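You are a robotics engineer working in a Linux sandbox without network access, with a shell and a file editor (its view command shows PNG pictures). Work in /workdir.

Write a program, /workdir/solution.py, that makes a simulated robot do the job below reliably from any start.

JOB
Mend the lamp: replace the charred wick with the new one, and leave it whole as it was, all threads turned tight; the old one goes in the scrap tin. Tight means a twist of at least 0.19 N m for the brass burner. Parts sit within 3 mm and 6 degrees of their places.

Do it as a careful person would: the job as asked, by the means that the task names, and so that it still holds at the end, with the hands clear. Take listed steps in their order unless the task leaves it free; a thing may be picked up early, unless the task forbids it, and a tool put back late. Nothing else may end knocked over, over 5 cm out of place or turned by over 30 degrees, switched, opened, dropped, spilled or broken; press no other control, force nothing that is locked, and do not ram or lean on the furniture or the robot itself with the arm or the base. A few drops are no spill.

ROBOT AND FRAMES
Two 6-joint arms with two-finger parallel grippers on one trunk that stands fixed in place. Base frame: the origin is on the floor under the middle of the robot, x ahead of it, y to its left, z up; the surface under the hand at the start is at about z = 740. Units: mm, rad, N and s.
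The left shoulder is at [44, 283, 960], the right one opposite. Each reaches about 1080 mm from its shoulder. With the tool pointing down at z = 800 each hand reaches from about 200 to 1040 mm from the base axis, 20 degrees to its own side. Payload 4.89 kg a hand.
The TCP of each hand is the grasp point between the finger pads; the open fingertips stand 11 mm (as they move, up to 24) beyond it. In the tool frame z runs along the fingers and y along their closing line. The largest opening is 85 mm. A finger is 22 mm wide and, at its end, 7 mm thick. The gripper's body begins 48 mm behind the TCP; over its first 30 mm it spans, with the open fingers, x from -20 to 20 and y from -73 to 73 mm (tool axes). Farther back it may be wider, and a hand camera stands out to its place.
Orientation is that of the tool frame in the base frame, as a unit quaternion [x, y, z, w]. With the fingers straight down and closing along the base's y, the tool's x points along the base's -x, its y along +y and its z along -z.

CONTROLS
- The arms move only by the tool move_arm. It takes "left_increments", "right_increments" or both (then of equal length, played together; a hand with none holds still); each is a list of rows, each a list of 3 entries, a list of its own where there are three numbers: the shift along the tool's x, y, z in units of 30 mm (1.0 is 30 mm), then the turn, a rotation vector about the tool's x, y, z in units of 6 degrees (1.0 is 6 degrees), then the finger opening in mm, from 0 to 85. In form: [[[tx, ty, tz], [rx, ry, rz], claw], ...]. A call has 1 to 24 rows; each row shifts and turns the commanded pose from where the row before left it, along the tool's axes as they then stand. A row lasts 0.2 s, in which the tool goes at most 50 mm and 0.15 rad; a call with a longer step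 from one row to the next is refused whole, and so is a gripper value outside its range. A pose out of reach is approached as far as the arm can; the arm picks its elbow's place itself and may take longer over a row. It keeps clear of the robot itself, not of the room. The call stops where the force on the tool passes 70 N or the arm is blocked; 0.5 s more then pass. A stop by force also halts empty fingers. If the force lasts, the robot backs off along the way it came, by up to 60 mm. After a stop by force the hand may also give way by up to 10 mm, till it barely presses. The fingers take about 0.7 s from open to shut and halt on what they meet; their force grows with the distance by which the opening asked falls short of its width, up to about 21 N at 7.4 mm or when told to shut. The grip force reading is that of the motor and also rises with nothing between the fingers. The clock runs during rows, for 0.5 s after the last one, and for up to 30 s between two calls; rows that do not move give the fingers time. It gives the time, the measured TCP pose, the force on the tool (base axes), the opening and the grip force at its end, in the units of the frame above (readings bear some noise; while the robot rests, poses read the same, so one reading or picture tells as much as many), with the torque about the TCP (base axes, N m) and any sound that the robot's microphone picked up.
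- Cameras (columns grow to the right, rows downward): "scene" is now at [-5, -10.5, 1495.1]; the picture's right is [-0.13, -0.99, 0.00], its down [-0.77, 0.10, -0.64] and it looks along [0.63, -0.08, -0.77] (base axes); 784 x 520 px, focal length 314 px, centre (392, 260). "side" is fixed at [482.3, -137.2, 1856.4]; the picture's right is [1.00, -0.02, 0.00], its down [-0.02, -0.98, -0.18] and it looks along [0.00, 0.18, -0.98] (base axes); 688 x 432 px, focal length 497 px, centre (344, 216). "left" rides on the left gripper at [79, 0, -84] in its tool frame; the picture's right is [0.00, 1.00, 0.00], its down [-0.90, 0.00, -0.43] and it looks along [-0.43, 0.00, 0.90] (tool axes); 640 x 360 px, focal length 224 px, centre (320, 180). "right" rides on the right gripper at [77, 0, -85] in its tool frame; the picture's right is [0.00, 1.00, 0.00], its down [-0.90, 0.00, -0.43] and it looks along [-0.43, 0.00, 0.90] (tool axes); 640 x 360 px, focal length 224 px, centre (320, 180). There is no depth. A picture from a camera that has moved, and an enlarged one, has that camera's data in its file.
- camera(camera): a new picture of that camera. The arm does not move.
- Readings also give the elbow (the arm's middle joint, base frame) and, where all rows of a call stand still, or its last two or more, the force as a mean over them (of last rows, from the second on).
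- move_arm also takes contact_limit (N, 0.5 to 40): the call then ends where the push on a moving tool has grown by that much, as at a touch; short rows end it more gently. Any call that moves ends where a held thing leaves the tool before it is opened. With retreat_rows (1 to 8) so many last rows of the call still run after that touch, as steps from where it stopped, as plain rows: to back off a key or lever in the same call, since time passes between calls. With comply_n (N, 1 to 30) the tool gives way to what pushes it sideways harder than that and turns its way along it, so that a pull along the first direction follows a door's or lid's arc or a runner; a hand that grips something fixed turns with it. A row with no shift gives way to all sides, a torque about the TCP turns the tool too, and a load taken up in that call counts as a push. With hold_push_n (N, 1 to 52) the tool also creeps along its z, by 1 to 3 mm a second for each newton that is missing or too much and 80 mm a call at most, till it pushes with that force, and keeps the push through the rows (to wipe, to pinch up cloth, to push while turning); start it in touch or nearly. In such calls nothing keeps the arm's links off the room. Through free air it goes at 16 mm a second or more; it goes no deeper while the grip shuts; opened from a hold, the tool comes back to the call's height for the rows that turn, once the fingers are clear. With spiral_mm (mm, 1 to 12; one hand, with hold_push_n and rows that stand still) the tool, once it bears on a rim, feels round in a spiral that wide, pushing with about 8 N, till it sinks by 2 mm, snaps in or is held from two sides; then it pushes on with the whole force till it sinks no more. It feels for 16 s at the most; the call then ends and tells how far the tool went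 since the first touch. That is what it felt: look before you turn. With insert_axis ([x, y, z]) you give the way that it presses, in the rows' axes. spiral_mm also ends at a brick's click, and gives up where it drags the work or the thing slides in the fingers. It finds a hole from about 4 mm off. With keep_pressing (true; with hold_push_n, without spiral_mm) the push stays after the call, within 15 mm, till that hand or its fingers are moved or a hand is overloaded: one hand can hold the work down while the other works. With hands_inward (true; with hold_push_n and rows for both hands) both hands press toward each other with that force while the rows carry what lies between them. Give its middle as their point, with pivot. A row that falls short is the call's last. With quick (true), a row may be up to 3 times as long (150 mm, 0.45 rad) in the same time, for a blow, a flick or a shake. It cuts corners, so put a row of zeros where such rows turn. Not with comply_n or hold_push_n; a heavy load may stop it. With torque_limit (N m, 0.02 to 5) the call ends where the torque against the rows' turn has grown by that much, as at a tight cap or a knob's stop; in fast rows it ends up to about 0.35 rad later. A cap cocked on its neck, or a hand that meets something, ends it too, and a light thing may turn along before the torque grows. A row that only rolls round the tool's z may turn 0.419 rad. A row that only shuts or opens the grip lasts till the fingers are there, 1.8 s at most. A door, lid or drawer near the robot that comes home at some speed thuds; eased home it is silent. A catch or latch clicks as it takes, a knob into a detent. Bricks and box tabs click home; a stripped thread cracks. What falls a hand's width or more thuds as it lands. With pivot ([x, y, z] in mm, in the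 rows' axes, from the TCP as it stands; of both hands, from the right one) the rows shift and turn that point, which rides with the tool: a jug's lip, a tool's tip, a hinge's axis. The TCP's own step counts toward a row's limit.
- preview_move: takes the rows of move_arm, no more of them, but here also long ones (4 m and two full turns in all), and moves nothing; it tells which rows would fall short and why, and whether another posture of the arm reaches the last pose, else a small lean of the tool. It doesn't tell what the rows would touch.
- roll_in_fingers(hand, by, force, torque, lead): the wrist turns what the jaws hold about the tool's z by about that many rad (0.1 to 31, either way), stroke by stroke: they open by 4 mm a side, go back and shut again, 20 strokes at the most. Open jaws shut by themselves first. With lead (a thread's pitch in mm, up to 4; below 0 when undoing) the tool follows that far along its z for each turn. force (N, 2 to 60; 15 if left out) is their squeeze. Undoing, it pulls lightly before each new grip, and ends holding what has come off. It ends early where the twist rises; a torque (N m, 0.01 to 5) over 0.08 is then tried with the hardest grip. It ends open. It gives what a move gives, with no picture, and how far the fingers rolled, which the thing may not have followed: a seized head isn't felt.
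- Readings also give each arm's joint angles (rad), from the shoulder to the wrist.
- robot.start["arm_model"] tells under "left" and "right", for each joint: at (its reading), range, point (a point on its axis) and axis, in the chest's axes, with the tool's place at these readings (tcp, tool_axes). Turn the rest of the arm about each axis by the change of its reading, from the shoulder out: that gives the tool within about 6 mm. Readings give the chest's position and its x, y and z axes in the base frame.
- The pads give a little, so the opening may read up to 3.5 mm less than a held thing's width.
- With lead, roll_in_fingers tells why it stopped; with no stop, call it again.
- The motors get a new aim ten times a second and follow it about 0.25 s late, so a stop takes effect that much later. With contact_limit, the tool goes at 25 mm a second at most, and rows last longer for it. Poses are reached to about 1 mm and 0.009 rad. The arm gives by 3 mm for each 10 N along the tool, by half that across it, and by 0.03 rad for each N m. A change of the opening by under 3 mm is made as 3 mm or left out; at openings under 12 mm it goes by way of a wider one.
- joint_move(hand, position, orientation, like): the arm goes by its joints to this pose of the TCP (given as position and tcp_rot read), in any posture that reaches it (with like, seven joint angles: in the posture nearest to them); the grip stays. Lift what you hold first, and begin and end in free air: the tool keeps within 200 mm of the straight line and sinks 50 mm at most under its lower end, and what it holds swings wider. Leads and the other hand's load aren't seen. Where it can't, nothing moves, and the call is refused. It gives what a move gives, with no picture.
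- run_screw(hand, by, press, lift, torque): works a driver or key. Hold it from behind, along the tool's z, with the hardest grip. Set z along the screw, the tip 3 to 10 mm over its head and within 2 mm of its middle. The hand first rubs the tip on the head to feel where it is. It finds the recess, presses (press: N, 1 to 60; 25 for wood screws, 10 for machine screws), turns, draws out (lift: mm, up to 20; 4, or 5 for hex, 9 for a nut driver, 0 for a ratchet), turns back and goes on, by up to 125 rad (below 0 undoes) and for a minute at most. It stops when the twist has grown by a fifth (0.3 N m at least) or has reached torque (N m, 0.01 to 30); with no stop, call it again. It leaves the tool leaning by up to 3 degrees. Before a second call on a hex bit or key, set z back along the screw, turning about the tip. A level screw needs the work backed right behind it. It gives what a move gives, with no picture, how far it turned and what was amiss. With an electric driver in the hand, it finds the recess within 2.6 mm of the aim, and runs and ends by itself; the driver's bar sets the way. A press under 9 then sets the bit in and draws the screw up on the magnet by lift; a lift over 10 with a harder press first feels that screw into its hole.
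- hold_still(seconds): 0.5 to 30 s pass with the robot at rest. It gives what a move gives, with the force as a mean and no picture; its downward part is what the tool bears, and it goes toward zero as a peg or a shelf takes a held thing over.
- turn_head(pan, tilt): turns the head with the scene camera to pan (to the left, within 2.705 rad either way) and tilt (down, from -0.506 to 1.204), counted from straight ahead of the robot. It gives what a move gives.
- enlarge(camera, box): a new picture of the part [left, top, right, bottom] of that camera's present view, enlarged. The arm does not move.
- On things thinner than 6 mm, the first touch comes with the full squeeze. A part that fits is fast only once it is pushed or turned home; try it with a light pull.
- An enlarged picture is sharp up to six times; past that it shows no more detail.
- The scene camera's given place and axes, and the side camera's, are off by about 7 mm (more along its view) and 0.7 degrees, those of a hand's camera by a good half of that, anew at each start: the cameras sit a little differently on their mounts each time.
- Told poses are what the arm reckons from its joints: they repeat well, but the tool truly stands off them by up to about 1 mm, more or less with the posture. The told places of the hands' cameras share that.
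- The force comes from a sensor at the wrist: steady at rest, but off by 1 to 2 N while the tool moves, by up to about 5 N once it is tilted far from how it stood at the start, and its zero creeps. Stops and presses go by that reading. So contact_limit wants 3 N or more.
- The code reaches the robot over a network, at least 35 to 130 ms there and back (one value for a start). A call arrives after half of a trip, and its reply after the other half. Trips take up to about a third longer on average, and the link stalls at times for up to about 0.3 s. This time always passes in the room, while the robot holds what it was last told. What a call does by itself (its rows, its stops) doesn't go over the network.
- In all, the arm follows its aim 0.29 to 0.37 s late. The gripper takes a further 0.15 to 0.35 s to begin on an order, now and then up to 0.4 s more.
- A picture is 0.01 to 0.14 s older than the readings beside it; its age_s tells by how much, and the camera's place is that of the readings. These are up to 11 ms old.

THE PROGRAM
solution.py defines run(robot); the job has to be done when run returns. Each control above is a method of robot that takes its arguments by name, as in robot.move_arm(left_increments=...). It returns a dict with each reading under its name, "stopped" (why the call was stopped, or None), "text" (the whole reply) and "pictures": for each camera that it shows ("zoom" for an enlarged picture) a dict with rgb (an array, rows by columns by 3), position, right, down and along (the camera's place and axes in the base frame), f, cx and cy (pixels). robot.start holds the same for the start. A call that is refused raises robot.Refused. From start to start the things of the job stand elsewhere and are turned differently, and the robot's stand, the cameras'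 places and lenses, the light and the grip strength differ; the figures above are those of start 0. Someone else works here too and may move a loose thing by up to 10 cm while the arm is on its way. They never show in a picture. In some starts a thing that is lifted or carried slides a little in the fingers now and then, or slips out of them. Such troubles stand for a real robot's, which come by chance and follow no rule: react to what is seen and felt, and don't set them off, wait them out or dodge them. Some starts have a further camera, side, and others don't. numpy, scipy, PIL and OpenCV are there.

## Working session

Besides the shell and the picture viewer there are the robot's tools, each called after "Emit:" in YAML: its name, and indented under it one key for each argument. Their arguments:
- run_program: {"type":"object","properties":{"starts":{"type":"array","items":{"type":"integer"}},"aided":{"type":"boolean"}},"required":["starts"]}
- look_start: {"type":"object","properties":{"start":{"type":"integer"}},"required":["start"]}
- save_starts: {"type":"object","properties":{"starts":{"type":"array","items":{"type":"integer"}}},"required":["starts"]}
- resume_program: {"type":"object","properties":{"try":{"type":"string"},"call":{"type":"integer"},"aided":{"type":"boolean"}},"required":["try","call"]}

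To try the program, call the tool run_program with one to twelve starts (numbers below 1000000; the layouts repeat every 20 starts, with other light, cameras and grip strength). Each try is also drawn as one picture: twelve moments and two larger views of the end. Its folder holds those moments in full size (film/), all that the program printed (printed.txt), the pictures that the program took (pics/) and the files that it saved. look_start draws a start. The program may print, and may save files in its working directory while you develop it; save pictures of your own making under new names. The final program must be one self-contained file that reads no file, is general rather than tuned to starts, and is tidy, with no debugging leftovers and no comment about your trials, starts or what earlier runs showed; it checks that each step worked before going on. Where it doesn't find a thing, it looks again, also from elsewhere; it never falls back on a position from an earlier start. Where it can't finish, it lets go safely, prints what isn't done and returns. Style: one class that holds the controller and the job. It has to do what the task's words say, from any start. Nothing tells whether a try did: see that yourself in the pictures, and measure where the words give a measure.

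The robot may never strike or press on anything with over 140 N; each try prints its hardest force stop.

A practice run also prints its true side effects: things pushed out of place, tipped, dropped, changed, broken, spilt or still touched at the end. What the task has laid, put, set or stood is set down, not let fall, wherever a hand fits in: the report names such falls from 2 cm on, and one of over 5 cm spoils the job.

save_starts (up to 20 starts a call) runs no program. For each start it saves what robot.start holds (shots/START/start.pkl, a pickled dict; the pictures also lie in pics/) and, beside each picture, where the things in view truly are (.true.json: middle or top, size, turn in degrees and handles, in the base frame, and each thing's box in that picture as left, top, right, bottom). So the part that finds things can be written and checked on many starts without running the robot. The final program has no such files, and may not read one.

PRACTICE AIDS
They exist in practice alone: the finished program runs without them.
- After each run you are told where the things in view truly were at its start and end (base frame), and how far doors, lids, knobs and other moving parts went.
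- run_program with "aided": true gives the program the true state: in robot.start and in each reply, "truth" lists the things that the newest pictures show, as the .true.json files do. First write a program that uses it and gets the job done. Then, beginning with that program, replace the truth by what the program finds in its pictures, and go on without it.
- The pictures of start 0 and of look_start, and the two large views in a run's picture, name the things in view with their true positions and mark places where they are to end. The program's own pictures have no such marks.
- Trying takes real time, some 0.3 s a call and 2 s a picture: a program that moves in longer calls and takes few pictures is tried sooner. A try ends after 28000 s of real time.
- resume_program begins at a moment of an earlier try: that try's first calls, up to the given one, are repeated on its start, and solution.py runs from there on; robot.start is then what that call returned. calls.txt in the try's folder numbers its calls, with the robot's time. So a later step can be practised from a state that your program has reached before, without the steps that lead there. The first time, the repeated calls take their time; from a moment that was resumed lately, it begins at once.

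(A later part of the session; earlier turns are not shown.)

```bash
cd /workdir; wc -l tmp/head.py tmp/body.py tmp/debug.py; cat tmp/build.sh; cat tmp/head.py
```

```text
  511 tmp/head.py
  753 tmp/body.py
  123 tmp/debug.py
 1387 total
#!/bin/bash
cd /workdir/tmp
if [ "$1" = final ]; then cat head.py body.py > ../solution.py; else cat head.py body.py debug.py | sed "s/^_INJECT = 0.0/_INJECT = ${1:-0.0}/; s/^_ON, _LO, _HI, _EACH, _TIP = .*/_ON, _LO, _HI, _EACH, _TIP = '${2:-}', ${3:-20}, ${4:-420}, ${5:-2}, ${6:-0}/" > ../solution.py; fi
python -m py_compile ../solution.py && rm -rf ../__pycache__ && wc -l ../solution.py
"""Mend an oil lamp: take it apart, change its wick and put it together again.

Lengths are in mm and angles in rad, in the robot's base frame unless said otherwise.
The lamp's parts are solids of revolution; they are found by fitting their outlines
to the edges in the pictures of the hand cameras.
"""
from contextlib import suppress
from types import SimpleNamespace as Record

import cv2
import numpy as np
from scipy.ndimage import gaussian_filter1d
from scipy.optimize import least_squares
from scipy.spatial.transform import Rotation

UP = np.array([0.0, 0.0, 1.0])
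HANDS = {"left": 1.0, "right": -1.0}
TABLE = 740.0            # height of the table top
BACKDROP = 270.0         # height of the leaflets that stand along its back
CLUTTER = 80.0           # height allowed for anything else on it
PITCH = 2.0              # of the burner's thread
THREAD_TURN = 4 * np.pi  # from the start of that thread till it is tight
TIGHT = 0.31             # N m, well over what is asked and under what turns the font along
PINCH = 14.0             # how far beyond the TCP the pads bear on a part
FINGERTIP = 25.0         # how far beyond the TCP the fingers reach at most
HOVER = 65.0             # how far above its grip the hand stops to look at a part
FAINTEST = 0.012         # the slope of brightness at which an edge counts half
SEEN = 0.33              # the least quality of a fit that counts as seeing the thing
SURE = 0.42              # the same for a thing that was searched for
PATIENCE = 12            # how many setbacks are put right before giving up

# The arm: upper arm and forearm together, stretched and folded, the wrist's offset and link, and the tool.
ARM_SPAN, ARM_FOLD, WRIST_OFFSET, WRIST_LINK, TOOL_LENGTH = 817.0, 220.0, 127.0, 100.0, 242.0
YAWS = np.radians(np.arange(-165, 166, 15))
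SPINS = np.radians([0, -12, 12, -24, 24])
SLIGHT_LEANS = np.radians([0, 8, 15, 22])

# A map of the table top.
CELL = 4.0
CELLS = np.stack(np.meshgrid(np.arange(200, 1200, CELL), np.arange(-800, 800, CELL), [TABLE],
                             indexing="ij"), -1)[:, :, 0]


# ---------------------------------------------------------------- the things of the job
# A profile lists the corners of a thing's side as (radius, level). Rings are its round edges as
# (radius, level, half the arc that shows, in degrees). A part sits seat above the table when it is
# on the lamp, with so much play; the TCP holds it at the level grip, where it is width wide. It
# can be held at up to steepest degrees to its axis, and may come to rest at the given tilts.

def shape(height, radius, rings, contour=(), faintest=FAINTEST):
    """The edges that a round thing shows."""
    return Record(height=height, radius=radius, rings=rings, sides=list(zip(contour[:-1], contour[1:])), faintest=faintest)


def solid(name, profile, rings, contour=(), side_rings=None, faintest=FAINTEST, seat=0, tilts=(), **handling):
    """A round thing that shows rings and contour from above, and side_rings and its profile from aside."""
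    radius, height = np.max(profile, 0)
    above = shape(height, radius, rings, contour, faintest)
    aside = shape(height, radius, side_rings, profile, faintest) if side_rings else above
    return Record(name=name, profile=np.array(profile), height=height, radius=radius, above=above, aside=aside,
                  seat=seat, tilts=np.radians(tilts), base=None, axis=UP, **handling)


def whole_lamp():
    return shape(221, 64, [(28, 203, 180), (17.8, 221, 120), (64.2, 104, 90), (56, 2, 60)],
                 [(60, 104), (60, 123), (54, 151), (39, 171), (27.5, 180)])


def font():
    return solid("font", [(56, 0), (56, 60), (23, 87), (7, 115)], [(6.8, 115, 180), (19.1, 87, 110), (23, 76, 80)])


def wick(name, width, charred):
    profile = [(12.6, 0), (12.3, 30)]
    return solid(name, profile, [(12.25, 30, 180), (9.5, 30, 180), (12.6, 10, 70), (12.6, 0, 70)], profile,
                 [(12.25, 30, 85), (12.6, 10, 80), (12.6, 0, 85)],
                 seat=87, play=1.0, grip=37, width=width, opening=48, steepest=135, tilts=[90], charred=charred)


def burner():
    return solid("burner", [(23, 0), (64.2, 14), (64.2, 26), (14.6, 49)],
                 [(9.0, 49, 180), (50.8, 17, 180), (14.6, 47, 180), (62, 26, 180), (64.4, 26, 180)],
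                 seat=78, play=1.5, grip=38.4, width=54.2, opening=68, steepest=0, tilts=[18])


def chimney():
    return solid("chimney", [(22.2, 0), (22.3, 23), (29.6, 42.5), (29.2, 56.5), (18.2, 83), (17.7, 130)],
                 [(17.8, 130, 180), (15.75, 130, 180), (29.8, 45, 80), (22.5, 0, 45)], [(17.7, 88), (17.7, 128)],
                 [(17.8, 130, 180), (22.2, 0, 180)], faintest=FAINTEST / 4,
                 seat=91, play=2.0, grip=114, width=34.1, opening=60, steepest=120, tilts=[30, 55, 80, 98.7])


def shade():
    return solid("shade", [(58.5, 0), (60.5, 25), (54.5, 53), (39, 73), (27.4, 82), (27.6, 105)],
                 [(28.03, 105, 180), (24.88, 105, 180), (60.5, 25, 75)], [(60.5, 25), (54.5, 53), (39, 73), (27.5, 82)],
                 [(28, 105, 70), (60.1, 20.5, 60), (59.7, 15, 60), (58.5, 0, 70)],
                 seat=98, play=2.0, grip=103, width=53.6, opening=80, steepest=90, tilts=[25, 55, 102, 117])


def scrap_tin():
    return solid("tin", [(82, 0), (82, 22)], [(82, 22, 180)], half=np.array([64.0, 49.0]), floor=4.0, yaw=0.0)


# ---------------------------------------------------------------- geometry

def length(v):
    return np.linalg.norm(v, axis=-1)


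def unit(v):
    return v / np.maximum(length(v), 1e-9)[..., None]


def turn_by(vector):
    return Rotation.from_rotvec(vector).as_matrix()


def turn_of(matrix):
    return Rotation.from_matrix(matrix).as_rotvec()


def at_height(point, z):
    return np.array([point[0], point[1], z], float)


def tool_down(yaw, lean=0.0):
    """The tool pointing down, with its camera behind it and its tip leaning toward yaw."""
    return turn_by(yaw * UP) @ np.diag([-1.0, 1.0, -1.0]) @ turn_by([0, -lean, 0])


def yaw_of(rotation):
    return np.arctan2(-rotation[0, 1], rotation[1, 1])


def tilted(axis):
    """The shortest turn from the vertical to axis."""
    side = np.cross(UP, axis) + [1e-7, 0, 0]
    return turn_by(unit(side) * np.arctan2(length(side), axis[2]))


def grip_pose(part, base, axis, yaw, lean):
    """The tool's pose for holding a part; yaw and lean count as if the part stood upright."""
    rotation = tilted(axis) @ tool_down(yaw, lean)
    along, across = (FINGERTIP - PINCH) * np.array([np.cos(lean), abs(np.sin(lean))])
    pinch = base + (part.grip - FINGERTIP + along + across) * axis
    if abs(lean) > 0.5:
        # The fingers' corners must not stand out beyond the side on which the part may lie.
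        inward = unit(rotation[:, 2] - np.cos(lean) * -axis)
        pinch = pinch - max(0.0, abs(along) + across + 2 - part.width / 2) * inward
    return pinch - PINCH * rotation[:, 2], rotation


def resting(part, places, tilt, heading):
    """Bases and axes of a part that rests on the given places with its top tilted toward heading."""
    axes = np.stack(np.broadcast_arrays(np.sin(tilt) * np.cos(heading), np.sin(tilt) * np.sin(heading), np.cos(tilt)), -1)
    lift = (part.profile @ [np.sin(tilt), -np.cos(tilt)]).max()
    return places - part.height / 2 * axes * [1, 1, 0] + lift * UP, axes


def middle(thing):
    return thing.base + thing.height / 2 * thing.axis


def columns(thing):
    """Upright columns that together take in a thing: x, y, radius, top."""
    radii, levels = np.linspace(thing.profile[:-1], thing.profile[1:], 4).reshape(-1, 2).T
    centres = thing.base + levels[:, None] * thing.axis
    return np.c_[centres[:, :2], radii, centres[:, 2] + radii * length(thing.axis[:2])]


def lowest_point(thing, base, axis):
    return base[2] + (thing.profile @ [-length(axis[:2]), axis[2]]).min()


def hand_body(opening):
    """The hand as spheres in the tool frame: x, y, z, radius."""
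    pad = opening / 2
    tip = np.sqrt(57.5 ** 2 - (pad - 5.5) ** 2) - 33
    finger = np.array([(1, -7), (2, -20), (6, -33), (16, -42), (25, -51)]) + [pad, tip]
    finger = np.vstack([finger, np.linspace(finger[-1], (62, -80), 4)[1:]])
    return np.array([(x, side * y, z, 7) for x in (-6, 6) for side in (-1, 1) for y, z in finger] + [
        (0, 22, -70, 22), (0, -22, -70, 22), (0, 0, -100, 43), (0, 0, -150, 45), (0, 0, -TOOL_LENGTH, 60),
        (80, 0, -100, 36)])


OPEN_HAND = hand_body(85)


def waypoints(start, goal, step, turn):
    """Poses from start to goal; the yaw never passes the wrist's end stop."""
    yaws = yaw_of(start[1]), yaw_of(goal[1])
    first, last = (turn_by(-yaw * UP) @ pose[1] for yaw, pose in zip(yaws, (start, goal)))
    shift, spin, tilt = goal[0] - start[0], yaws[1] - yaws[0], turn_of(first.T @ last)
    count = int(np.ceil(max(length(shift) / step, (abs(spin) + length(tilt)) / turn, 1)))

    def shares(size, least):
        # The arm ignores very small steps, so a small change is made in fewer rows.
        steps = np.clip(size // least, 1, count)
        return np.ceil(np.arange(count + 1) * steps / count) / steps

    return [(start[0] + a * shift, turn_by((yaws[0] + b * spin) * UP) @ first @ turn_by(c * tilt))
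            for a, b, c in zip(shares(length(shift), 0.15), shares(abs(spin), 0.01), shares(length(tilt), 0.01))]


def grid(centre, half, step):
    ticks = np.arange(-int(half / step), int(half / step) + 1) * step
    return centre + np.stack(np.meshgrid(ticks, ticks, [0.0]), -1).reshape(-1, 3)


def peaks(places, values, apart, count):
    """The indices of the best places, no two of them closer than apart."""
    values = np.array(values, float)
    for _ in range(count):
        if len(values) and np.isfinite(values.max()):
            best = values.argmax()
            values[length(places - places[best]) < apart] = -np.inf
            yield best


# ---------------------------------------------------------------- pictures

def make_view(picture, mount):
    axes = np.column_stack([picture[key] for key in ("right", "down", "along")])
    view = Record(image=np.sqrt(picture["rgb"].astype(np.float32) / 255), fields={}, hidden=None,
                  f=picture["f"], centre=np.array([picture["cx"], picture["cy"]]) - 0.5,
                  told=(np.array(picture["position"], float), turn_by(turn_of(axes))))
    return remount(view, mount)


def remount(view, mount):
    """Correct the told pose of the camera by mount: a shift and a turn in its own axes."""
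    position, axes = view.told
    view.position, view.axes = position + axes @ mount[:3], axes @ turn_by(mount[3:])
    return view


def project(view, points):
    local = (points - view.position) @ view.axes
    return view.centre + view.f * local[..., :2] / np.maximum(local[..., 2:], 1.0)


def in_frame(view, pixels, margin=2.0):
    size = np.array(view.image.shape[1::-1])
    return ((pixels > margin) & (pixels < size - 1 - margin)).all(-1)


def sample(image, pixels, border=cv2.BORDER_REPLICATE):
    flat = pixels.reshape(-1, 2).astype(np.float32)
    block = np.resize(flat, (-(-len(flat) // 1024), 1024, 2))
    values = cv2.remap(image, block, None, cv2.INTER_LINEAR, borderMode=border)
    return values.reshape(-1, image.shape[2])[:len(flat)].reshape(*pixels.shape[:-1], -1)


def slopes(image):
    return [cv2.Sobel(image, cv2.CV_32F, *order) / 8 for order in ((1, 0), (0, 1))]


def edge_field(view, blur, faintest):
    """The direction of the edges as a doubled angle, spread over blur pixels."""
    level = round(2 * np.log2(max(blur, 0.5)))
    if (level, faintest) not in view.fields:
        blur = 2 ** (level / 2)
        fine = float(np.clip(blur / 2, 0.7, 2.0))
        gx, gy = slopes(fine * cv2.GaussianBlur(view.image, (0, 0), fine))
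        xx, yy, xy = (gx * gx).sum(-1), (gy * gy).sum(-1), (gx * gy).sum(-1)
        field = np.dstack([xx - yy, 2 * xy]) / (xx + yy + faintest ** 2)[..., None]
        if view.hidden is not None:
            field[view.hidden] = 0
        view.fields[level, faintest] = cv2.GaussianBlur(field, (0, 0), blur)
    return view.fields[level, faintest]


def hide(view, things, ground):
    """Leave out of account the edges of these things, and all that is not seen against the ground's points."""
    mask = np.ones(view.image.shape[:2], np.uint8)
    pixels = project(view, ground)
    cv2.fillConvexPoly(mask, cv2.convexHull(pixels[in_frame(view, pixels, -50)].astype(np.int32)), 0)
    for thing in things:
        rings = shape(thing.height, thing.radius, [(radius + 3, level, 180) for radius, level in thing.profile])
        pixels = project(view, outline(rings, thing.base[None], thing.axis[None], view.position, 24)[0][0])
        cv2.fillConvexPoly(mask, cv2.convexHull(np.clip(pixels, -1e4, 1e4).astype(np.int32)), 1)
    view.hidden, view.fields = mask > 0, {}


def outline(form, bases, axes, eye, count):
    """Points on the edges of a shape, their tangents and whether they show, for many poses."""
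    height = ((eye - bases) * axes).sum(-1)[:, None]
    aside = eye - bases - height * axes
    distance = length(aside)[:, None] + 1e-6
    ones = np.ones((len(bases), 1))
    pieces = []
    for radius, level, arc in form.rings:
        n = max(4, int(count * arc / 180))
        angle = ones * np.radians(arc) * ((np.arange(n) + 0.5) * 2 / n - 1)
        pieces.append((np.tile([radius, level, 0, 0, 1], (n, 1)), angle, np.isfinite(angle)))
    for (r0, z0), (r1, z1) in form.sides:
        n = max(2, int(count * np.hypot(r1 - r0, z1 - z0) / (4 * form.radius)))
        rows = [r0, z0, r1 - r0, z1 - z0, 0] + np.outer((np.arange(n) + 0.5) / n, [r1 - r0, z1 - z0, 0, 0, 0])
        cosine = (rows[:, 0] - (rows[:, 1] - height) * (r1 - r0) / (z1 - z0)) / distance
        for sign in (1, -1):
            pieces.append((rows, sign * np.arccos(np.clip(cosine, -1, 1)), np.abs(cosine) < 0.95))
    rows, angles, shown = zip(*pieces)
    radius, level, out, up, around = np.vstack(rows).T[..., None]
    angle = np.hstack(angles)[..., None]
    toward = unit(aside + [1e-6, 0, 0])[:, None]
    across = np.cross(axes[:, None], toward)
    outward = np.cos(angle) * toward + np.sin(angle) * across
    sideways = np.cos(angle) * across - np.sin(angle) * toward
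    points = bases[:, None] + radius * outward + level * axes[:, None]
    return points, unit(out * outward + up * axes[:, None] + around * sideways), np.hstack(shown)


def agreement(view, points, tangents, shown, tolerance, faintest=FAINTEST):
    """How well edges run along the given points, from -1 to 1, for many poses."""
    pixels = project(view, points)
    u, v = np.moveaxis(unit(project(view, points + 0.1 * tangents) - pixels), -1, 0)
    blur = tolerance * view.f / np.median(length(points[:, 0] - view.position))
    field = sample(edge_field(view, blur, faintest), pixels, cv2.BORDER_CONSTANT)
    match = field[..., 0] * (v * v - u * u) - field[..., 1] * 2 * u * v
    return (match * shown).sum(-1) / np.maximum(shown.sum(-1), 1)


def score(form, view, bases, axes, tolerance, count=24):
    axes = np.broadcast_to(axes, bases.shape)
    batches = (outline(form, bases[k:k + 3000], axes[k:k + 3000], view.position, count) for k in range(0, len(bases), 3000))
    return np.concatenate([agreement(view, *batch, tolerance, form.faintest) for batch in batches])


def match_edges(form, view, base, axis, reach):
    """For each point of the outline the nearest clear edge: its pixel, its normal, if there is one."""
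    points, tangents, shown = (x[0] for x in outline(form, base[None], axis[None], view.position, 72))
    pixels = project(view, points)
    along = unit(project(view, points + 0.1 * tangents) - pixels)
    normal = along[:, ::-1] * [1, -1]
    span = max(2.0, reach * view.f / np.median(length(points - view.position)))
    steps = np.arange(-np.ceil(span) - 3, np.ceil(span) + 3.1, 0.5)
    lines = pixels[:, None] + steps[:, None] * normal[:, None]
    strip = np.mean([sample(view.image, lines + k * along[:, None]) for k in range(-2, 3)], 0)
    slope = 2 * length(gaussian_filter1d(strip, 2.0, axis=1, order=1, mode="nearest"))
    inner = slope[:, 1:-1]
    merit = ((inner >= slope[:, :-2]) & (inner > slope[:, 2:]) & (np.abs(steps[1:-1]) <= span)) \
        * np.minimum(inner, 0.05) * np.exp(-(steps[1:-1] / span) ** 2)
    best = merit.argmax(1) + 1
    before, top, after = (slope[np.arange(len(best)), best + k] for k in (-1, 0, 1))
    shift = steps[best] + 0.25 * (before - after) / np.minimum(before - 2 * top + after, -1e-9)
    found = shown & (merit.max(1) > 0) & (top > 0.6 * form.faintest) & in_frame(view, pixels, span)
    return pixels + np.where(found, shift, 0)[:, None] * normal, normal, found


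def misfit(form, view, base, axis, edges):
    """How far the matched edges lie off the outline, in mm."""
    points = outline(form, base[None], axis[None], view.position, 72)[0][0]
    pixels, normal, found = edges
    return (((project(view, points) - pixels) * normal).sum(-1) * length(points - view.position) / view.f)[found]


def posed(form, base, axis, changes):
    """Poses after changes: three shifts, and two tilts about the shape's top."""
    side = unit(np.cross(axis, [1.0, 0, 0] if abs(axis[0]) < 0.9 else [0, 1.0, 0]))
    axes = unit(axis + changes[:, 3:4] * np.cross(side, axis) + changes[:, 4:5] * side)
    return base + changes[:, :3] + form.height * (axis - axes), axes


def fit(form, view, base, axis, aside, rise=0.0, tilt=0.0):
    """The pose within the given bounds that suits the picture best, and how well it does."""
    spread = np.array([aside, aside, rise, tilt, tilt], float)
    lever = np.array([1, 1, 1] + [max(form.height, form.radius) / 2] * 2)
    random = np.random.default_rng(0)
    step = 0.3
    while (count := np.prod(np.maximum(spread * lever / step, 1))) > 4000:
        step *= 1.2
    changes = np.vstack([np.zeros(5), random.uniform(-1, 1, (int(count) + 200, 5)) * spread])
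    while True:
        best = changes[np.argsort(-score(form, view, *posed(form, base, axis, changes), step))[:24]]
        if step <= 0.3:
            break
        jitter = random.normal(size=(24, 24, 5)) * np.minimum(0.7 * step / lever, spread / 2)
        jitter[:, 0] = 0
        changes = np.clip((best[:, None] + jitter).reshape(-1, 5), -spread, spread)
        step *= 0.75

    def pose(share):
        return [x[0] for x in posed(form, base, axis, share[None] * spread)]

    share = best[0] / np.maximum(spread, 1e-9)
    for reach in (0.8, 0.6):
        edges = match_edges(form, view, *pose(share), reach)
        share = least_squares(lambda s: np.r_[misfit(form, view, *pose(s), edges) / 0.15, s],
                              share, loss="soft_l1", max_nfev=12).x
    base, axis = pose(share)
    return Record(base=base, axis=axis, quality=score(form, view, base[None], axis, 0.3, 72)[0])


def aspect(thing, view, base, axis):
    """The edges that a thing at this pose shows in a view."""
    return thing.above if unit(view.position - base - thing.height / 2 * axis) @ axis > 0.6 else thing.aside


def guesses(thing, view, places, tilt):
    """The few poses with this tilt, resting on one of the places, that suit a view best."""
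    step = min(np.sqrt(thing.height) * (0.7 if tilt else 0.4), 0.15 * np.sqrt(len(places)))
    headings = max(1.0, np.pi * thing.height * np.sin(tilt) / step)
    random = np.random.default_rng(0)
    count = int(len(places) * (CELL / step) ** 2 * headings) + 1
    spots = random.choice(places, count) + random.uniform(-0.5, 0.5, (count, 3)) * [CELL, CELL, 0]
    bases, axes = resting(thing, spots, tilt, random.uniform(-np.pi, np.pi, count))
    edges = thing.aside if tilt > 0.9 else thing.above
    values = score(edges, view, bases, axes, step, 12)
    for k in peaks(bases, values, 4 * step, 3):
        spot, heading, spread = spots[k], np.arctan2(axes[k, 1], axes[k, 0]), step
        while spread > min(1.0, step / 3):
            tries = spot + random.normal(size=(300, 3)) * [spread, spread, 0]
            turns = heading + random.normal(size=300) * 2 * spread / thing.height
            spread *= 0.6
            merits = score(edges, view, *resting(thing, tries, tilt, turns), spread)
            spot, heading = tries[merits.argmax()], turns[merits.argmax()]
        base, axis = resting(thing, spot, tilt, heading)
        yield Record(base=base, axis=axis, quality=merits.max())


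def likeliest(thing, view, options):
    """The guesses for several pairs of places and tilt, the best first."""
    return sorted((pose for option in options for pose in guesses(thing, view, *option)), key=lambda pose: -pose.quality)


def warmth(colours):
    return np.log((colours[..., 0] + 0.02) / (colours[..., 2] + 0.02))


def brass_specks(view, places, size):
    """How much warmer in colour a thing of this size at each place is than nearly all that is round it."""
    centres = places + size * UP
    image = cv2.GaussianBlur(view.image, (0, 0), 0.3 * size * view.f / (view.position[2] - TABLE))
    around = [warmth(sample(image, project(view, centres + turn_by(angle * UP) @ [2 * size, 0, 0])))
              for angle in np.arange(0, 2 * np.pi, 0.4)]
    pixels = project(view, centres)
    shown = in_frame(view, pixels, 8) & (sample(np.float32(view.hidden)[..., None], pixels)[..., 0] == 0)
    return shown * (warmth(sample(image, pixels)) - np.percentile(around, 85, axis=0))


def judge_wick(wick, view, found):
    """Turn the fit of a wick so that the brass band is at its base; doubt it if the colours are not this wick's."""
    toward = unit(view.position - found.base)
    if abs(toward @ found.axis) > 0.975:
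        return
    side = unit(np.cross(toward, found.axis))
    angles, levels = np.linspace(-0.6, 0.6, 5)[:, None], np.linspace(2, 28, 15)[:, None, None]
    surface = wick.radius * (np.cos(angles) * np.cross(found.axis, side) + np.sin(angles) * side) + levels * found.axis
    band, waist, tip = np.median(sample(view.image, project(view, found.base + surface)).reshape(3, -1, 3), 1)
    if warmth(tip) > warmth(band):
        band, tip = tip, band
        found.base, found.axis = found.base + wick.height * found.axis, -found.axis
    sooty = tip.mean() ** 2 < 0.79 * waist.mean() * np.median(view.image)
    if warmth(band) - warmth(tip) < 0.1 or sooty != wick.charred:
        found.quality -= 0.25


def fit_mount(form, views, base):
    """The error of a camera's mount, and the place of an upright shape that all its views show."""
    fits = [fit(form, view, base, UP, 14, 10) for view in views]
    good = [(view, found.base) for view, found in zip(views, fits) if found.quality > SURE]
    if len(good) < 4:
        return None
    views, bases = zip(*good)
    state = np.r_[np.zeros(6), base[:2]]
    for reach in (0.8, 0.6):
        edges = [match_edges(form, view, place, UP, reach) for view, place in zip(views, bases)]

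        def errors(x):
            place = at_height(x[6:], base[2])
            return np.concatenate([x[:3] / 3, x[3:6] / 0.007] + [
                misfit(form, remount(view, x[:6]), place, UP, e) / 0.15 for view, e in zip(views, edges)])

        state = least_squares(errors, state, loss="soft_l1", x_scale=[1, 1, 1, 0.003, 0.003, 0.003, 1, 1]).x
        typical = 0.15 * np.median(np.abs(errors(state)))
        bases = [at_height(state[6:], base[2])] * len(views)
    return (state[:6], bases[0]) if typical < 0.25 else None


def tin_score(tin, view, places, tolerance):
    """How well the tin's rim matches at each place, and the yaw at which it does so best."""
    run, ends = np.linspace(-0.8, 0.8, 7), np.ones(7)
    rim = np.vstack([np.c_[run, ends], np.c_[run, -ends], np.c_[ends, run], np.c_[-ends, run]]) * tin.half
    along = np.repeat(np.eye(2), 14, 0)
    shown = np.ones((len(places), len(rim)), bool)
    yaws = np.arange(0, np.pi, tolerance / 30)
    values = np.array([agreement(view, places[:, None] + rim @ turn + tin.height * UP, along @ turn, shown, tolerance)
                       for turn in (turn_by(yaw * UP)[:, :2].T for yaw in yaws)])
    return values.max(0), yaws[values.argmax(0)]


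def disc(radius):
    size = 2 * round(radius / CELL) + 1
    return cv2.getStructuringElement(cv2.MORPH_ELLIPSE, (size, size))


def bare_table(view, near):
    """The cells of the map that show the bare top on which near stands."""
    pixels = project(view, CELLS)
    top = sample(cv2.GaussianBlur(view.image, (0, 0), 0.8), pixels)
    light = 2 * np.log(cv2.GaussianBlur(top, (0, 0), 1.0) + 0.05)
    smooth = (np.hypot(*slopes(light.mean(-1))) < 0.04) & in_frame(view, pixels) \
        & (np.hypot(*slopes(light[..., 0] - light[..., 2])) < 0.02)
    count, labels = cv2.connectedComponents(cv2.erode(np.uint8(smooth), disc(8)), connectivity=4)
    distance = length(CELLS[..., :2] - near[:2])
    votes = np.bincount(labels[(distance > 60) & (distance < 100)], minlength=count)
    votes[0] = 0
    keep = (votes > 0.3 * votes.max()) & (np.bincount(labels.ravel()) * CELL ** 2 > 150 ** 2)
    return cv2.dilate(np.uint8(keep[labels]), disc(12)) > 0
```

```bash
cd /workdir; sed -n 1,400p tmp/body.py
```

```text
# ---------------------------------------------------------------- the controller and the job

class LampMender:
    """Takes the lamp apart, changes the wick and builds the lamp up again, with one hand at a time."""

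    def __init__(self, robot):
        self.robot = robot
        self.reading = robot.start
        self.aim = {hand: self.measured(hand) for hand in HANDS}
        self.claw = {hand: 85.0 for hand in HANDS}
        self.mount = {}      # for each hand, the measured error of its camera's mount
        self.hand = None     # the hand at work
        self.moving = None   # the part that it is busy with
        self.load = None     # what it holds, with its pose in the tool frame
        self.font, self.tin = font(), scrap_tin()
        self.old_wick, self.new_wick = self.wicks = wick("charred wick", 23.7, True), wick("new wick", 25.2, False)
        self.burner, self.chimney, self.shade = burner(), chimney(), shade()
        self.stack = [self.old_wick, self.burner, self.chimney, self.shade]    # what is on the lamp
        self.wanted = [self.new_wick, self.burner, self.chimney, self.shade]   # what is to be on it
        self.things = [self.font, self.tin, self.old_wick] + self.wanted
        self.tight = True        # whether the burner is screwed down
        self.scrapped = False    # whether the charred wick is in the tin
        self.bare = self.top = self.littered = np.zeros(CELLS.shape[:2], bool)
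        self.wall = self.clutter = None
        self.blocked = []        # grips on the way to which the hand has met something

    # ------------------------------------------------------------ the job

    def mend(self):
        try:
            self.find_lamp()
            self.survey()
            self.work()
            print("The lamp is mended.")
        except Exception as trouble:
            undone = [f"the {part.name} is not fitted" for part in self.wanted[self.fitted():]] \
                + ["the charred wick is not in the tin"] * (not self.scrapped)
            print(f"Stopped: {trouble}. Not done: {'; '.join(undone)}.")
        self.withdraw()

    def work(self):
        """Move one part after another, each time the one that the state of things calls for."""
        setbacks = 0
        for _ in range(8 + 3 * PATIENCE):
            step = self.next_step()
            if step is None:
                return
            try:
                self.moving = step[0]
                self.bring(*step)
            except (RuntimeError, self.robot.Refused) as trouble:
                setbacks += 1
                if setbacks > PATIENCE:
                    raise
                print(f"Setback: {trouble}.")
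                self.recover(self.moving)
        raise RuntimeError("the parts do not stay in their places")

    def fitted(self):
        """How many parts, from the bottom up, are on the lamp as they should be."""
        right = [part is wanted and self.seated(part) and (self.tight or part is not self.burner)
                 for part, wanted in zip(self.stack, self.wanted)]
        return (right + [False]).index(False)

    def next_step(self):
        """The part to move next and the way to put it down; None when all is done."""
        done = self.fitted()
        if len(self.stack) > done:
            part = self.stack[-1]
        elif not self.scrapped:
            part = self.old_wick
        elif done < len(self.wanted):
            part = self.wanted[done]
        else:
            return None
        for other in self.wanted:
            if other is not part and other not in self.stack and not self.parked(other):
                return other, self.set_aside
        if part is self.old_wick:
            return part, self.put_in_tin
        due = self.scrapped and part is self.wanted[done] and self.stack[done:] in ([], [part])
        return part, self.put_on_lamp if due else self.set_aside

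    def bring(self, part, put):
        """Hand a part to put; if no grip will do for that, set it down on the way or move what hems it in."""
        neighbours = [other for other in self.wanted if other is not part and other not in self.stack
                      and length(middle(other) - middle(part)) < other.radius + 150]
        neighbours.sort(key=lambda other: length(middle(other) - middle(part)) - other.radius)
        for thing, purpose in [(part, put)] + [(other, self.set_aside) for other in neighbours]:
            for way, goal, leans in self.routes(thing, purpose):
                grasp = self.plan(thing, goal, leans)
                if grasp:
                    self.moving = thing
                    self.pick(thing, *grasp)
                    return way(goal)
        self.blocked = []
        raise RuntimeError(f"no hand can get at the {part.name}")

    def routes(self, part, put):
        """Where the part might go next, best first: how to put it down, its pose there, the grips allowed."""
        fallen = part.axis[2] < 0.85
        leans = np.radians(np.arange(-part.steepest, part.steepest + 1, 7.5))
        slight = SLIGHT_LEANS[SLIGHT_LEANS <= leans.max()]
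        if put == self.put_in_tin:
            floor = self.tin.base + self.tin.floor * UP
            yield (put, resting(part, floor, np.pi / 2, self.wall.yaw), leans) if fallen else (put, (floor, UP), slight)
        elif put == self.put_on_lamp and not fallen:
            yield put, (self.seat(part), UP), slight
        crews = [[self.hand], HANDS, set(HANDS) - {self.hand}] if fallen or put == self.set_aside else [HANDS]
        spots = [spot for hands in crews for spot in self.parking_spots(part, hands)
                 if not self.standing(part) or length(spot - part.base) > 50]
        for spot in spots:
            yield self.set_aside, (spot, UP), leans if fallen else slight
        for spot in spots if fallen else []:
            for side in (1, -1):
                yield self.set_aside, resting(part, spot, part.tilts[-1], self.wall.yaw + side * np.pi / 2), leans

    def recover(self, part):
        """After a setback with this part: free the hand and see where the part is."""
        if self.load:
            self.rule_out(self.load_pose()[0])
        for spot in self.parking_spots(part, [self.hand]):
            if self.load:
                with suppress(RuntimeError):
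                    return self.set_aside((spot, UP))
        if self.load:
            raise RuntimeError(f"there is no place to set the {part.name} down")
        self.grip(part.opening)
        self.locate(part)
        if self.stack and part not in self.stack and not self.sight(self.stack[-1]):
            self.locate(self.stack[-1])

    def withdraw(self):
        """End with the hand empty and clear of everything."""
        if self.hand is None:
            return
        if self.load:
            with suppress(RuntimeError):
                self.move(at_height(self.aim[self.hand][0], TABLE + 20), step=5, rest=0, contact_limit=4)
        if self.claw[self.hand] == 0:
            self.load = None
            self.grip(80)
        position, rotation = self.aim[self.hand]
        self.move(at_height(position, max(position[2], self.travel_height(None, rotation))), step=20, rest=0)
        rotation = tool_down(np.clip(yaw_of(rotation), -1.5, 1.5))
        self.move(self.within_reach(at_height(position, TABLE + 340), rotation), rotation)

    # ------------------------------------------------------------ where things are

    def seat(self, part):
        return self.font.base + part.seat * UP

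    def seated(self, thing):
        return thing is self.font or (thing in self.stack and thing.axis is UP and thing.base[2] == TABLE + thing.seat
                                      and length(thing.base - self.seat(thing)) < 3.5)

    def standing(self, thing):
        return thing.axis is UP and thing.base[2] == TABLE

    def parked(self, part):
        return self.standing(part) and length(part.base - self.font.base) > part.radius + self.burner.radius + 12

    def note(self, thing, base, axis=UP):
        """Remember a thing's pose, and whether that is on the lamp or in the tin."""
        if length(axis - UP) < 0.07:
            for level in (TABLE, TABLE + thing.seat):
                if abs(base[2] - level) < 2.5:
                    base, axis = at_height(base, level), UP
        if self.seated(thing) and axis is UP and base[2] == thing.base[2]:
            shift = base - thing.base
            for part in [self.font] + self.stack:
                part.base = part.base + shift
        thing.base, thing.axis = base, axis
        if thing is self.font or thing is self.tin:
            return
        on_lamp = base[2] > TABLE + 50 and length((middle(thing) - self.font.base)[:2]) < 70
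        if on_lamp != (thing in self.stack):
            self.stack = [part for part in self.stack if part is not thing] + [thing] * bool(on_lamp)
        if thing is self.old_wick and self.tin.base is not None:
            inside = (middle(thing) - self.tin.base) @ turn_by(self.tin.yaw * UP)
            self.scrapped = bool((np.abs(inside) < [*self.tin.half - 8, 26]).all())

    # ------------------------------------------------------------ picking and placing

    def pick(self, part, hand, yaw, lean):
        """Take a part and lift it clear, looking again before each move."""
        def look(aside):
            if not self.sight(part, aside):
                raise RuntimeError(f"the {part.name} is not where it was")
            return grip_pose(part, part.base, part.axis, yaw, lean)

        self.use(hand)
        position, rotation = grip_pose(part, part.base, part.axis, yaw, lean)
        self.travel(position + HOVER * UP, rotation, part.opening)
        planned = position
        position, rotation = look(15)
        if length(position - planned) > 2:
            self.move(position + HOVER * UP, rotation)
        if not self.move(position, rotation, step=5, contact_limit=5):
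            self.blocked.append((position, rotation))
            raise RuntimeError(f"the hand met something on its way to the {part.name}")
        planned = position
        position, rotation = look(8)
        if length(position - planned) > 1:
            self.move(position, rotation, step=5, contact_limit=5)
        if abs(self.grip(0) - part.width) > 4:
            raise RuntimeError(f"the {part.name} is not between the fingers")
        look(8)
        if part is self.burner and part in self.stack:
            self.unscrew()
        position, rotation = self.measured(hand)
        self.load = Record(part=part, lean=lean, base=(part.base - position) @ rotation, axis=part.axis @ rotation)
        self.stack = [other for other in self.stack if other is not part]
        if not self.move(at_height(position, max(position[2], self.travel_height(part, rotation))), step=12):
            raise RuntimeError(f"the {part.name} does not lift")

    def load_pose(self):
        position, rotation = self.measured(self.hand)
        return position + rotation @ self.load.base, rotation @ self.load.axis

    def check_load(self):
        """See how the part sits in the fingers now."""
        position, rotation = self.measured(self.hand)
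        found = self.examine(self.load.part, *self.load_pose(), 10, 12, 0.2)
        if found.quality > SEEN:
            self.load.base, self.load.axis = (found.base - position) @ rotation, found.axis @ rotation

    def pose_for(self, base, axis, yaw):
        """The tool's pose at which the held part has this pose."""
        rotation = tilted(axis) @ tool_down(yaw, self.load.lean)
        rotation = turn_by(np.cross(rotation @ self.load.axis, axis)) @ rotation
        return base - rotation @ self.load.base, rotation

    def release_yaw(self, base, axis):
        """The best yaw for setting the held part down at this pose."""
        yaws, costs = self.grip_costs(self.hand, self.load.part, base, axis, self.load.lean)
        costs += np.abs(yaws - yaw_of(self.aim[self.hand][1]))
        if not np.isfinite(costs.min()):
            raise RuntimeError(f"the hand cannot take the {self.load.part.name} there")
        return yaws[costs.argmin()]

    def lower(self, base, axis, overlap=0.0):
        """Lower the held part till it rests at this pose; overlap is how high it may meet something."""
        part, yaw = self.load.part, self.release_yaw(base, axis)
        entry = base + (overlap + 8) * UP
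        self.travel(*self.pose_for(entry + 6 * UP, axis, yaw))
        for x, y in ((0, 0), (0, 0), (1, 0), (-1, 0), (0, 1), (0, -1)):
            self.check_load()
            nudge = turn_by(yaw * UP) @ [x, y, 0] * part.play
            self.move(*self.pose_for(entry + nudge, axis, yaw), rest=0)
            position = self.pose_for(base + nudge, axis, yaw)[0]
            if overlap < 50 or self.move(position + 14 * UP, step=5, rest=0, contact_limit=4):
                self.move(position - 6 * UP, step=2.5, rest=0, contact_limit=6 if overlap else 4)
            if self.measured(self.hand)[0][2] < position[2] + (2 if axis is UP else 4):
                part.base, part.axis = base, axis
                return
            self.move(self.pose_for(entry + nudge, axis, yaw)[0], step=12)
        raise RuntimeError(f"the {part.name} does not go down into its place")

    def let_go(self):
        """Open, draw the fingers up off the part and see how it rests."""
        part, self.load, self.blocked = self.load.part, None, []
        self.grip(part.opening)
        self.move(self.aim[self.hand][0] + HOVER * UP, step=12)
        found = self.examine(part, part.base, part.axis, 6, 6, 0.12)
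        if found.quality < SEEN:
            raise RuntimeError(f"the {part.name} is not where it was put")
        self.note(part, found.base, found.axis)

    def set_aside(self, goal):
        self.lower(*goal)
        self.let_go()

    def put_in_tin(self, goal):
        base, axis = goal
        offset = base - self.tin.base
        self.travel(*self.pose_for(base + 125 * UP, axis, self.release_yaw(base, axis)))
        if not self.sight(self.tin):
            self.locate(self.tin)
        self.lower(self.tin.base + offset, axis, 12)
        self.let_go()

    def put_on_lamp(self, goal):
        part = self.load.part
        below = self.burner if self.burner in self.stack else self.font
        self.look_past_load(goal[0])
        if not self.sight(below):
            self.locate(below)
            self.look_past_load(self.seat(part))
            if not (self.sight(below) and self.seated(below)):
                raise RuntimeError("the lamp is not to be seen")
        rest = self.seat(part) + (part is self.burner) * PITCH * THREAD_TURN / (2 * np.pi) * UP
        highest = max(thing.base[2] + thing.height for thing in [self.font] + self.stack)
        self.lower(rest, UP, highest - rest[2])
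        if part is self.burner:
            self.screw_in()
        else:
            self.let_go()

    def look_past_load(self, goal):
        """Go to where the camera sees the goal beside the held part."""
        part = self.load.part
        position, rotation = self.pose_for(goal, UP, self.release_yaw(goal, UP))
        position = at_height(position, self.travel_height(part, rotation))
        sides = [position + sign * min(160, 2.5 * part.radius + 5) * rotation[:, 1] for sign in (1, -1)]
        best = max(sides, key=lambda p: min(self.spare_reach(self.hand, p, rotation), self.wall_gap(p) - part.radius, 30)
                   - 0.01 * length(p - self.aim[self.hand][0]))
        self.travel(self.within_reach(best, rotation), rotation)

    # ------------------------------------------------------------ the thread

    def stroke(self):
        """The least and the greatest yaw between which the hand can turn on the burner."""
        yaws, costs = self.grip_costs(self.hand, self.burner, self.seat(self.burner), UP, 0.0)
        free = np.isfinite(costs) & (np.abs(yaws - self.wall.yaw) < 1.6)
        low = high = int(np.where(free, np.abs(yaws - yaw_of(self.aim[self.hand][1])), np.inf).argmin())
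        while free[low - 1]:
            low -= 1
        while free[high + 1]:
            high += 1
        if high - low < 2:
            raise RuntimeError("there is no room to turn the burner")
        return yaws[low], yaws[high]

    def regrip(self, yaw):
        """Take a new hold on the burner at this yaw; gives the torque that reads as none."""
        self.grip(self.burner.opening)
        self.move(*grip_pose(self.burner, self.burner.base, UP, yaw, 0.0), turn=0.4)
        zero = self.sensed("ft_torque")[2]
        if abs(self.grip(0) - self.burner.width) > 4:
            raise RuntimeError("the burner is not between the fingers")
        return zero

    def roll(self, angle, **limits):
        """Turn the held burner, following its thread; gives the angle turned."""
        position, rotation = self.aim[self.hand]
        seat, base = self.seat(self.burner)[2], self.burner.base

        def rise(turned):
            return np.clip(base[2] + PITCH * turned / (2 * np.pi), seat, seat + PITCH * THREAD_TURN / (2 * np.pi)) - base[2]

        self.move(position + rise(angle) * UP, turn_by(angle * UP) @ rotation, rest=0, **limits)
        turned = yaw_of(self.aim[self.hand][1]) - yaw_of(rotation)
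        self.burner.base = base + rise(turned) * UP
        return turned

    def unscrew(self):
        """Undo the burner, stroke by stroke, and end holding it once a light pull lifts it."""
        left = THREAD_TURN + 0.4 if self.tight else -0.1
        while left > -2 * THREAD_TURN:
            if left < 0:
                position = self.aim[self.hand][0]
                if self.move(position + 4 * UP, step=1, rest=0, contact_limit=6):
                    self.burner.base = self.burner.base + 4 * UP
                    return
                self.move(position)
            low, high = self.stroke()
            self.regrip(low)
            pace, self.tight = 0.15 if self.tight else 0.3, False
            left -= max(self.roll(high - low, turn=pace), 0.5)
        raise RuntimeError("the burner does not come off")

    def screw_in(self):
        """Run the burner down its thread, then tighten it in small steps by the measured twist."""
        low, high = self.stroke()
        load, self.load = self.load, None
        self.stack.append(self.burner)
        zero = self.sensed("ft_torque")[2]
        turned, snug = 0.0, False
        while turned < 2 * THREAD_TURN:
            if not snug:
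                pace = 0.3 if turned + high - low < THREAD_TURN - 0.7 else 0.13
                turned -= self.roll(low - yaw_of(self.aim[self.hand][1]), turn=pace, torque_limit=0.12)
                snug = bool(self.reading["stopped"])
            while snug and yaw_of(self.aim[self.hand][1]) > low + 0.04:
                turned -= self.roll(-0.04)
                if self.sensed("ft_torque")[2] - zero > TIGHT:
                    if turned < THREAD_TURN - np.pi:
                        raise RuntimeError("the burner binds on its thread")
                    self.roll(-0.05)
                    self.burner.base, self.tight, self.load = self.seat(self.burner), True, load
                    return self.let_go()
            zero = self.regrip(high)
        raise RuntimeError("the burner does not get tight")

    # ------------------------------------------------------------ looking

    def picture(self):
        mount = self.mount.get(self.hand, np.zeros(6))
        return make_view(self.robot.camera(camera=self.hand)["pictures"][self.hand], mount)

    def close_up(self, form, base, axis, margin):
        """A view from the working hand, enlarged to show a shape at this pose with a margin round it."""
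        hand, start = self.hand, self.robot.start
        mount = self.mount.get(hand, np.zeros(6))
        view = make_view(start["pictures"][hand], mount)
        (p0, r0), (p1, r1) = self.measured(hand, start), self.measured(hand)
        view.position, view.axes = p1 + r1 @ r0.T @ (view.position - p0), r1 @ r0.T @ view.axes
        points = outline(form, base[None], axis[None], view.position, 24)[0][0]
        pixels, size = project(view, points), np.array(view.image.shape[1::-1])
```

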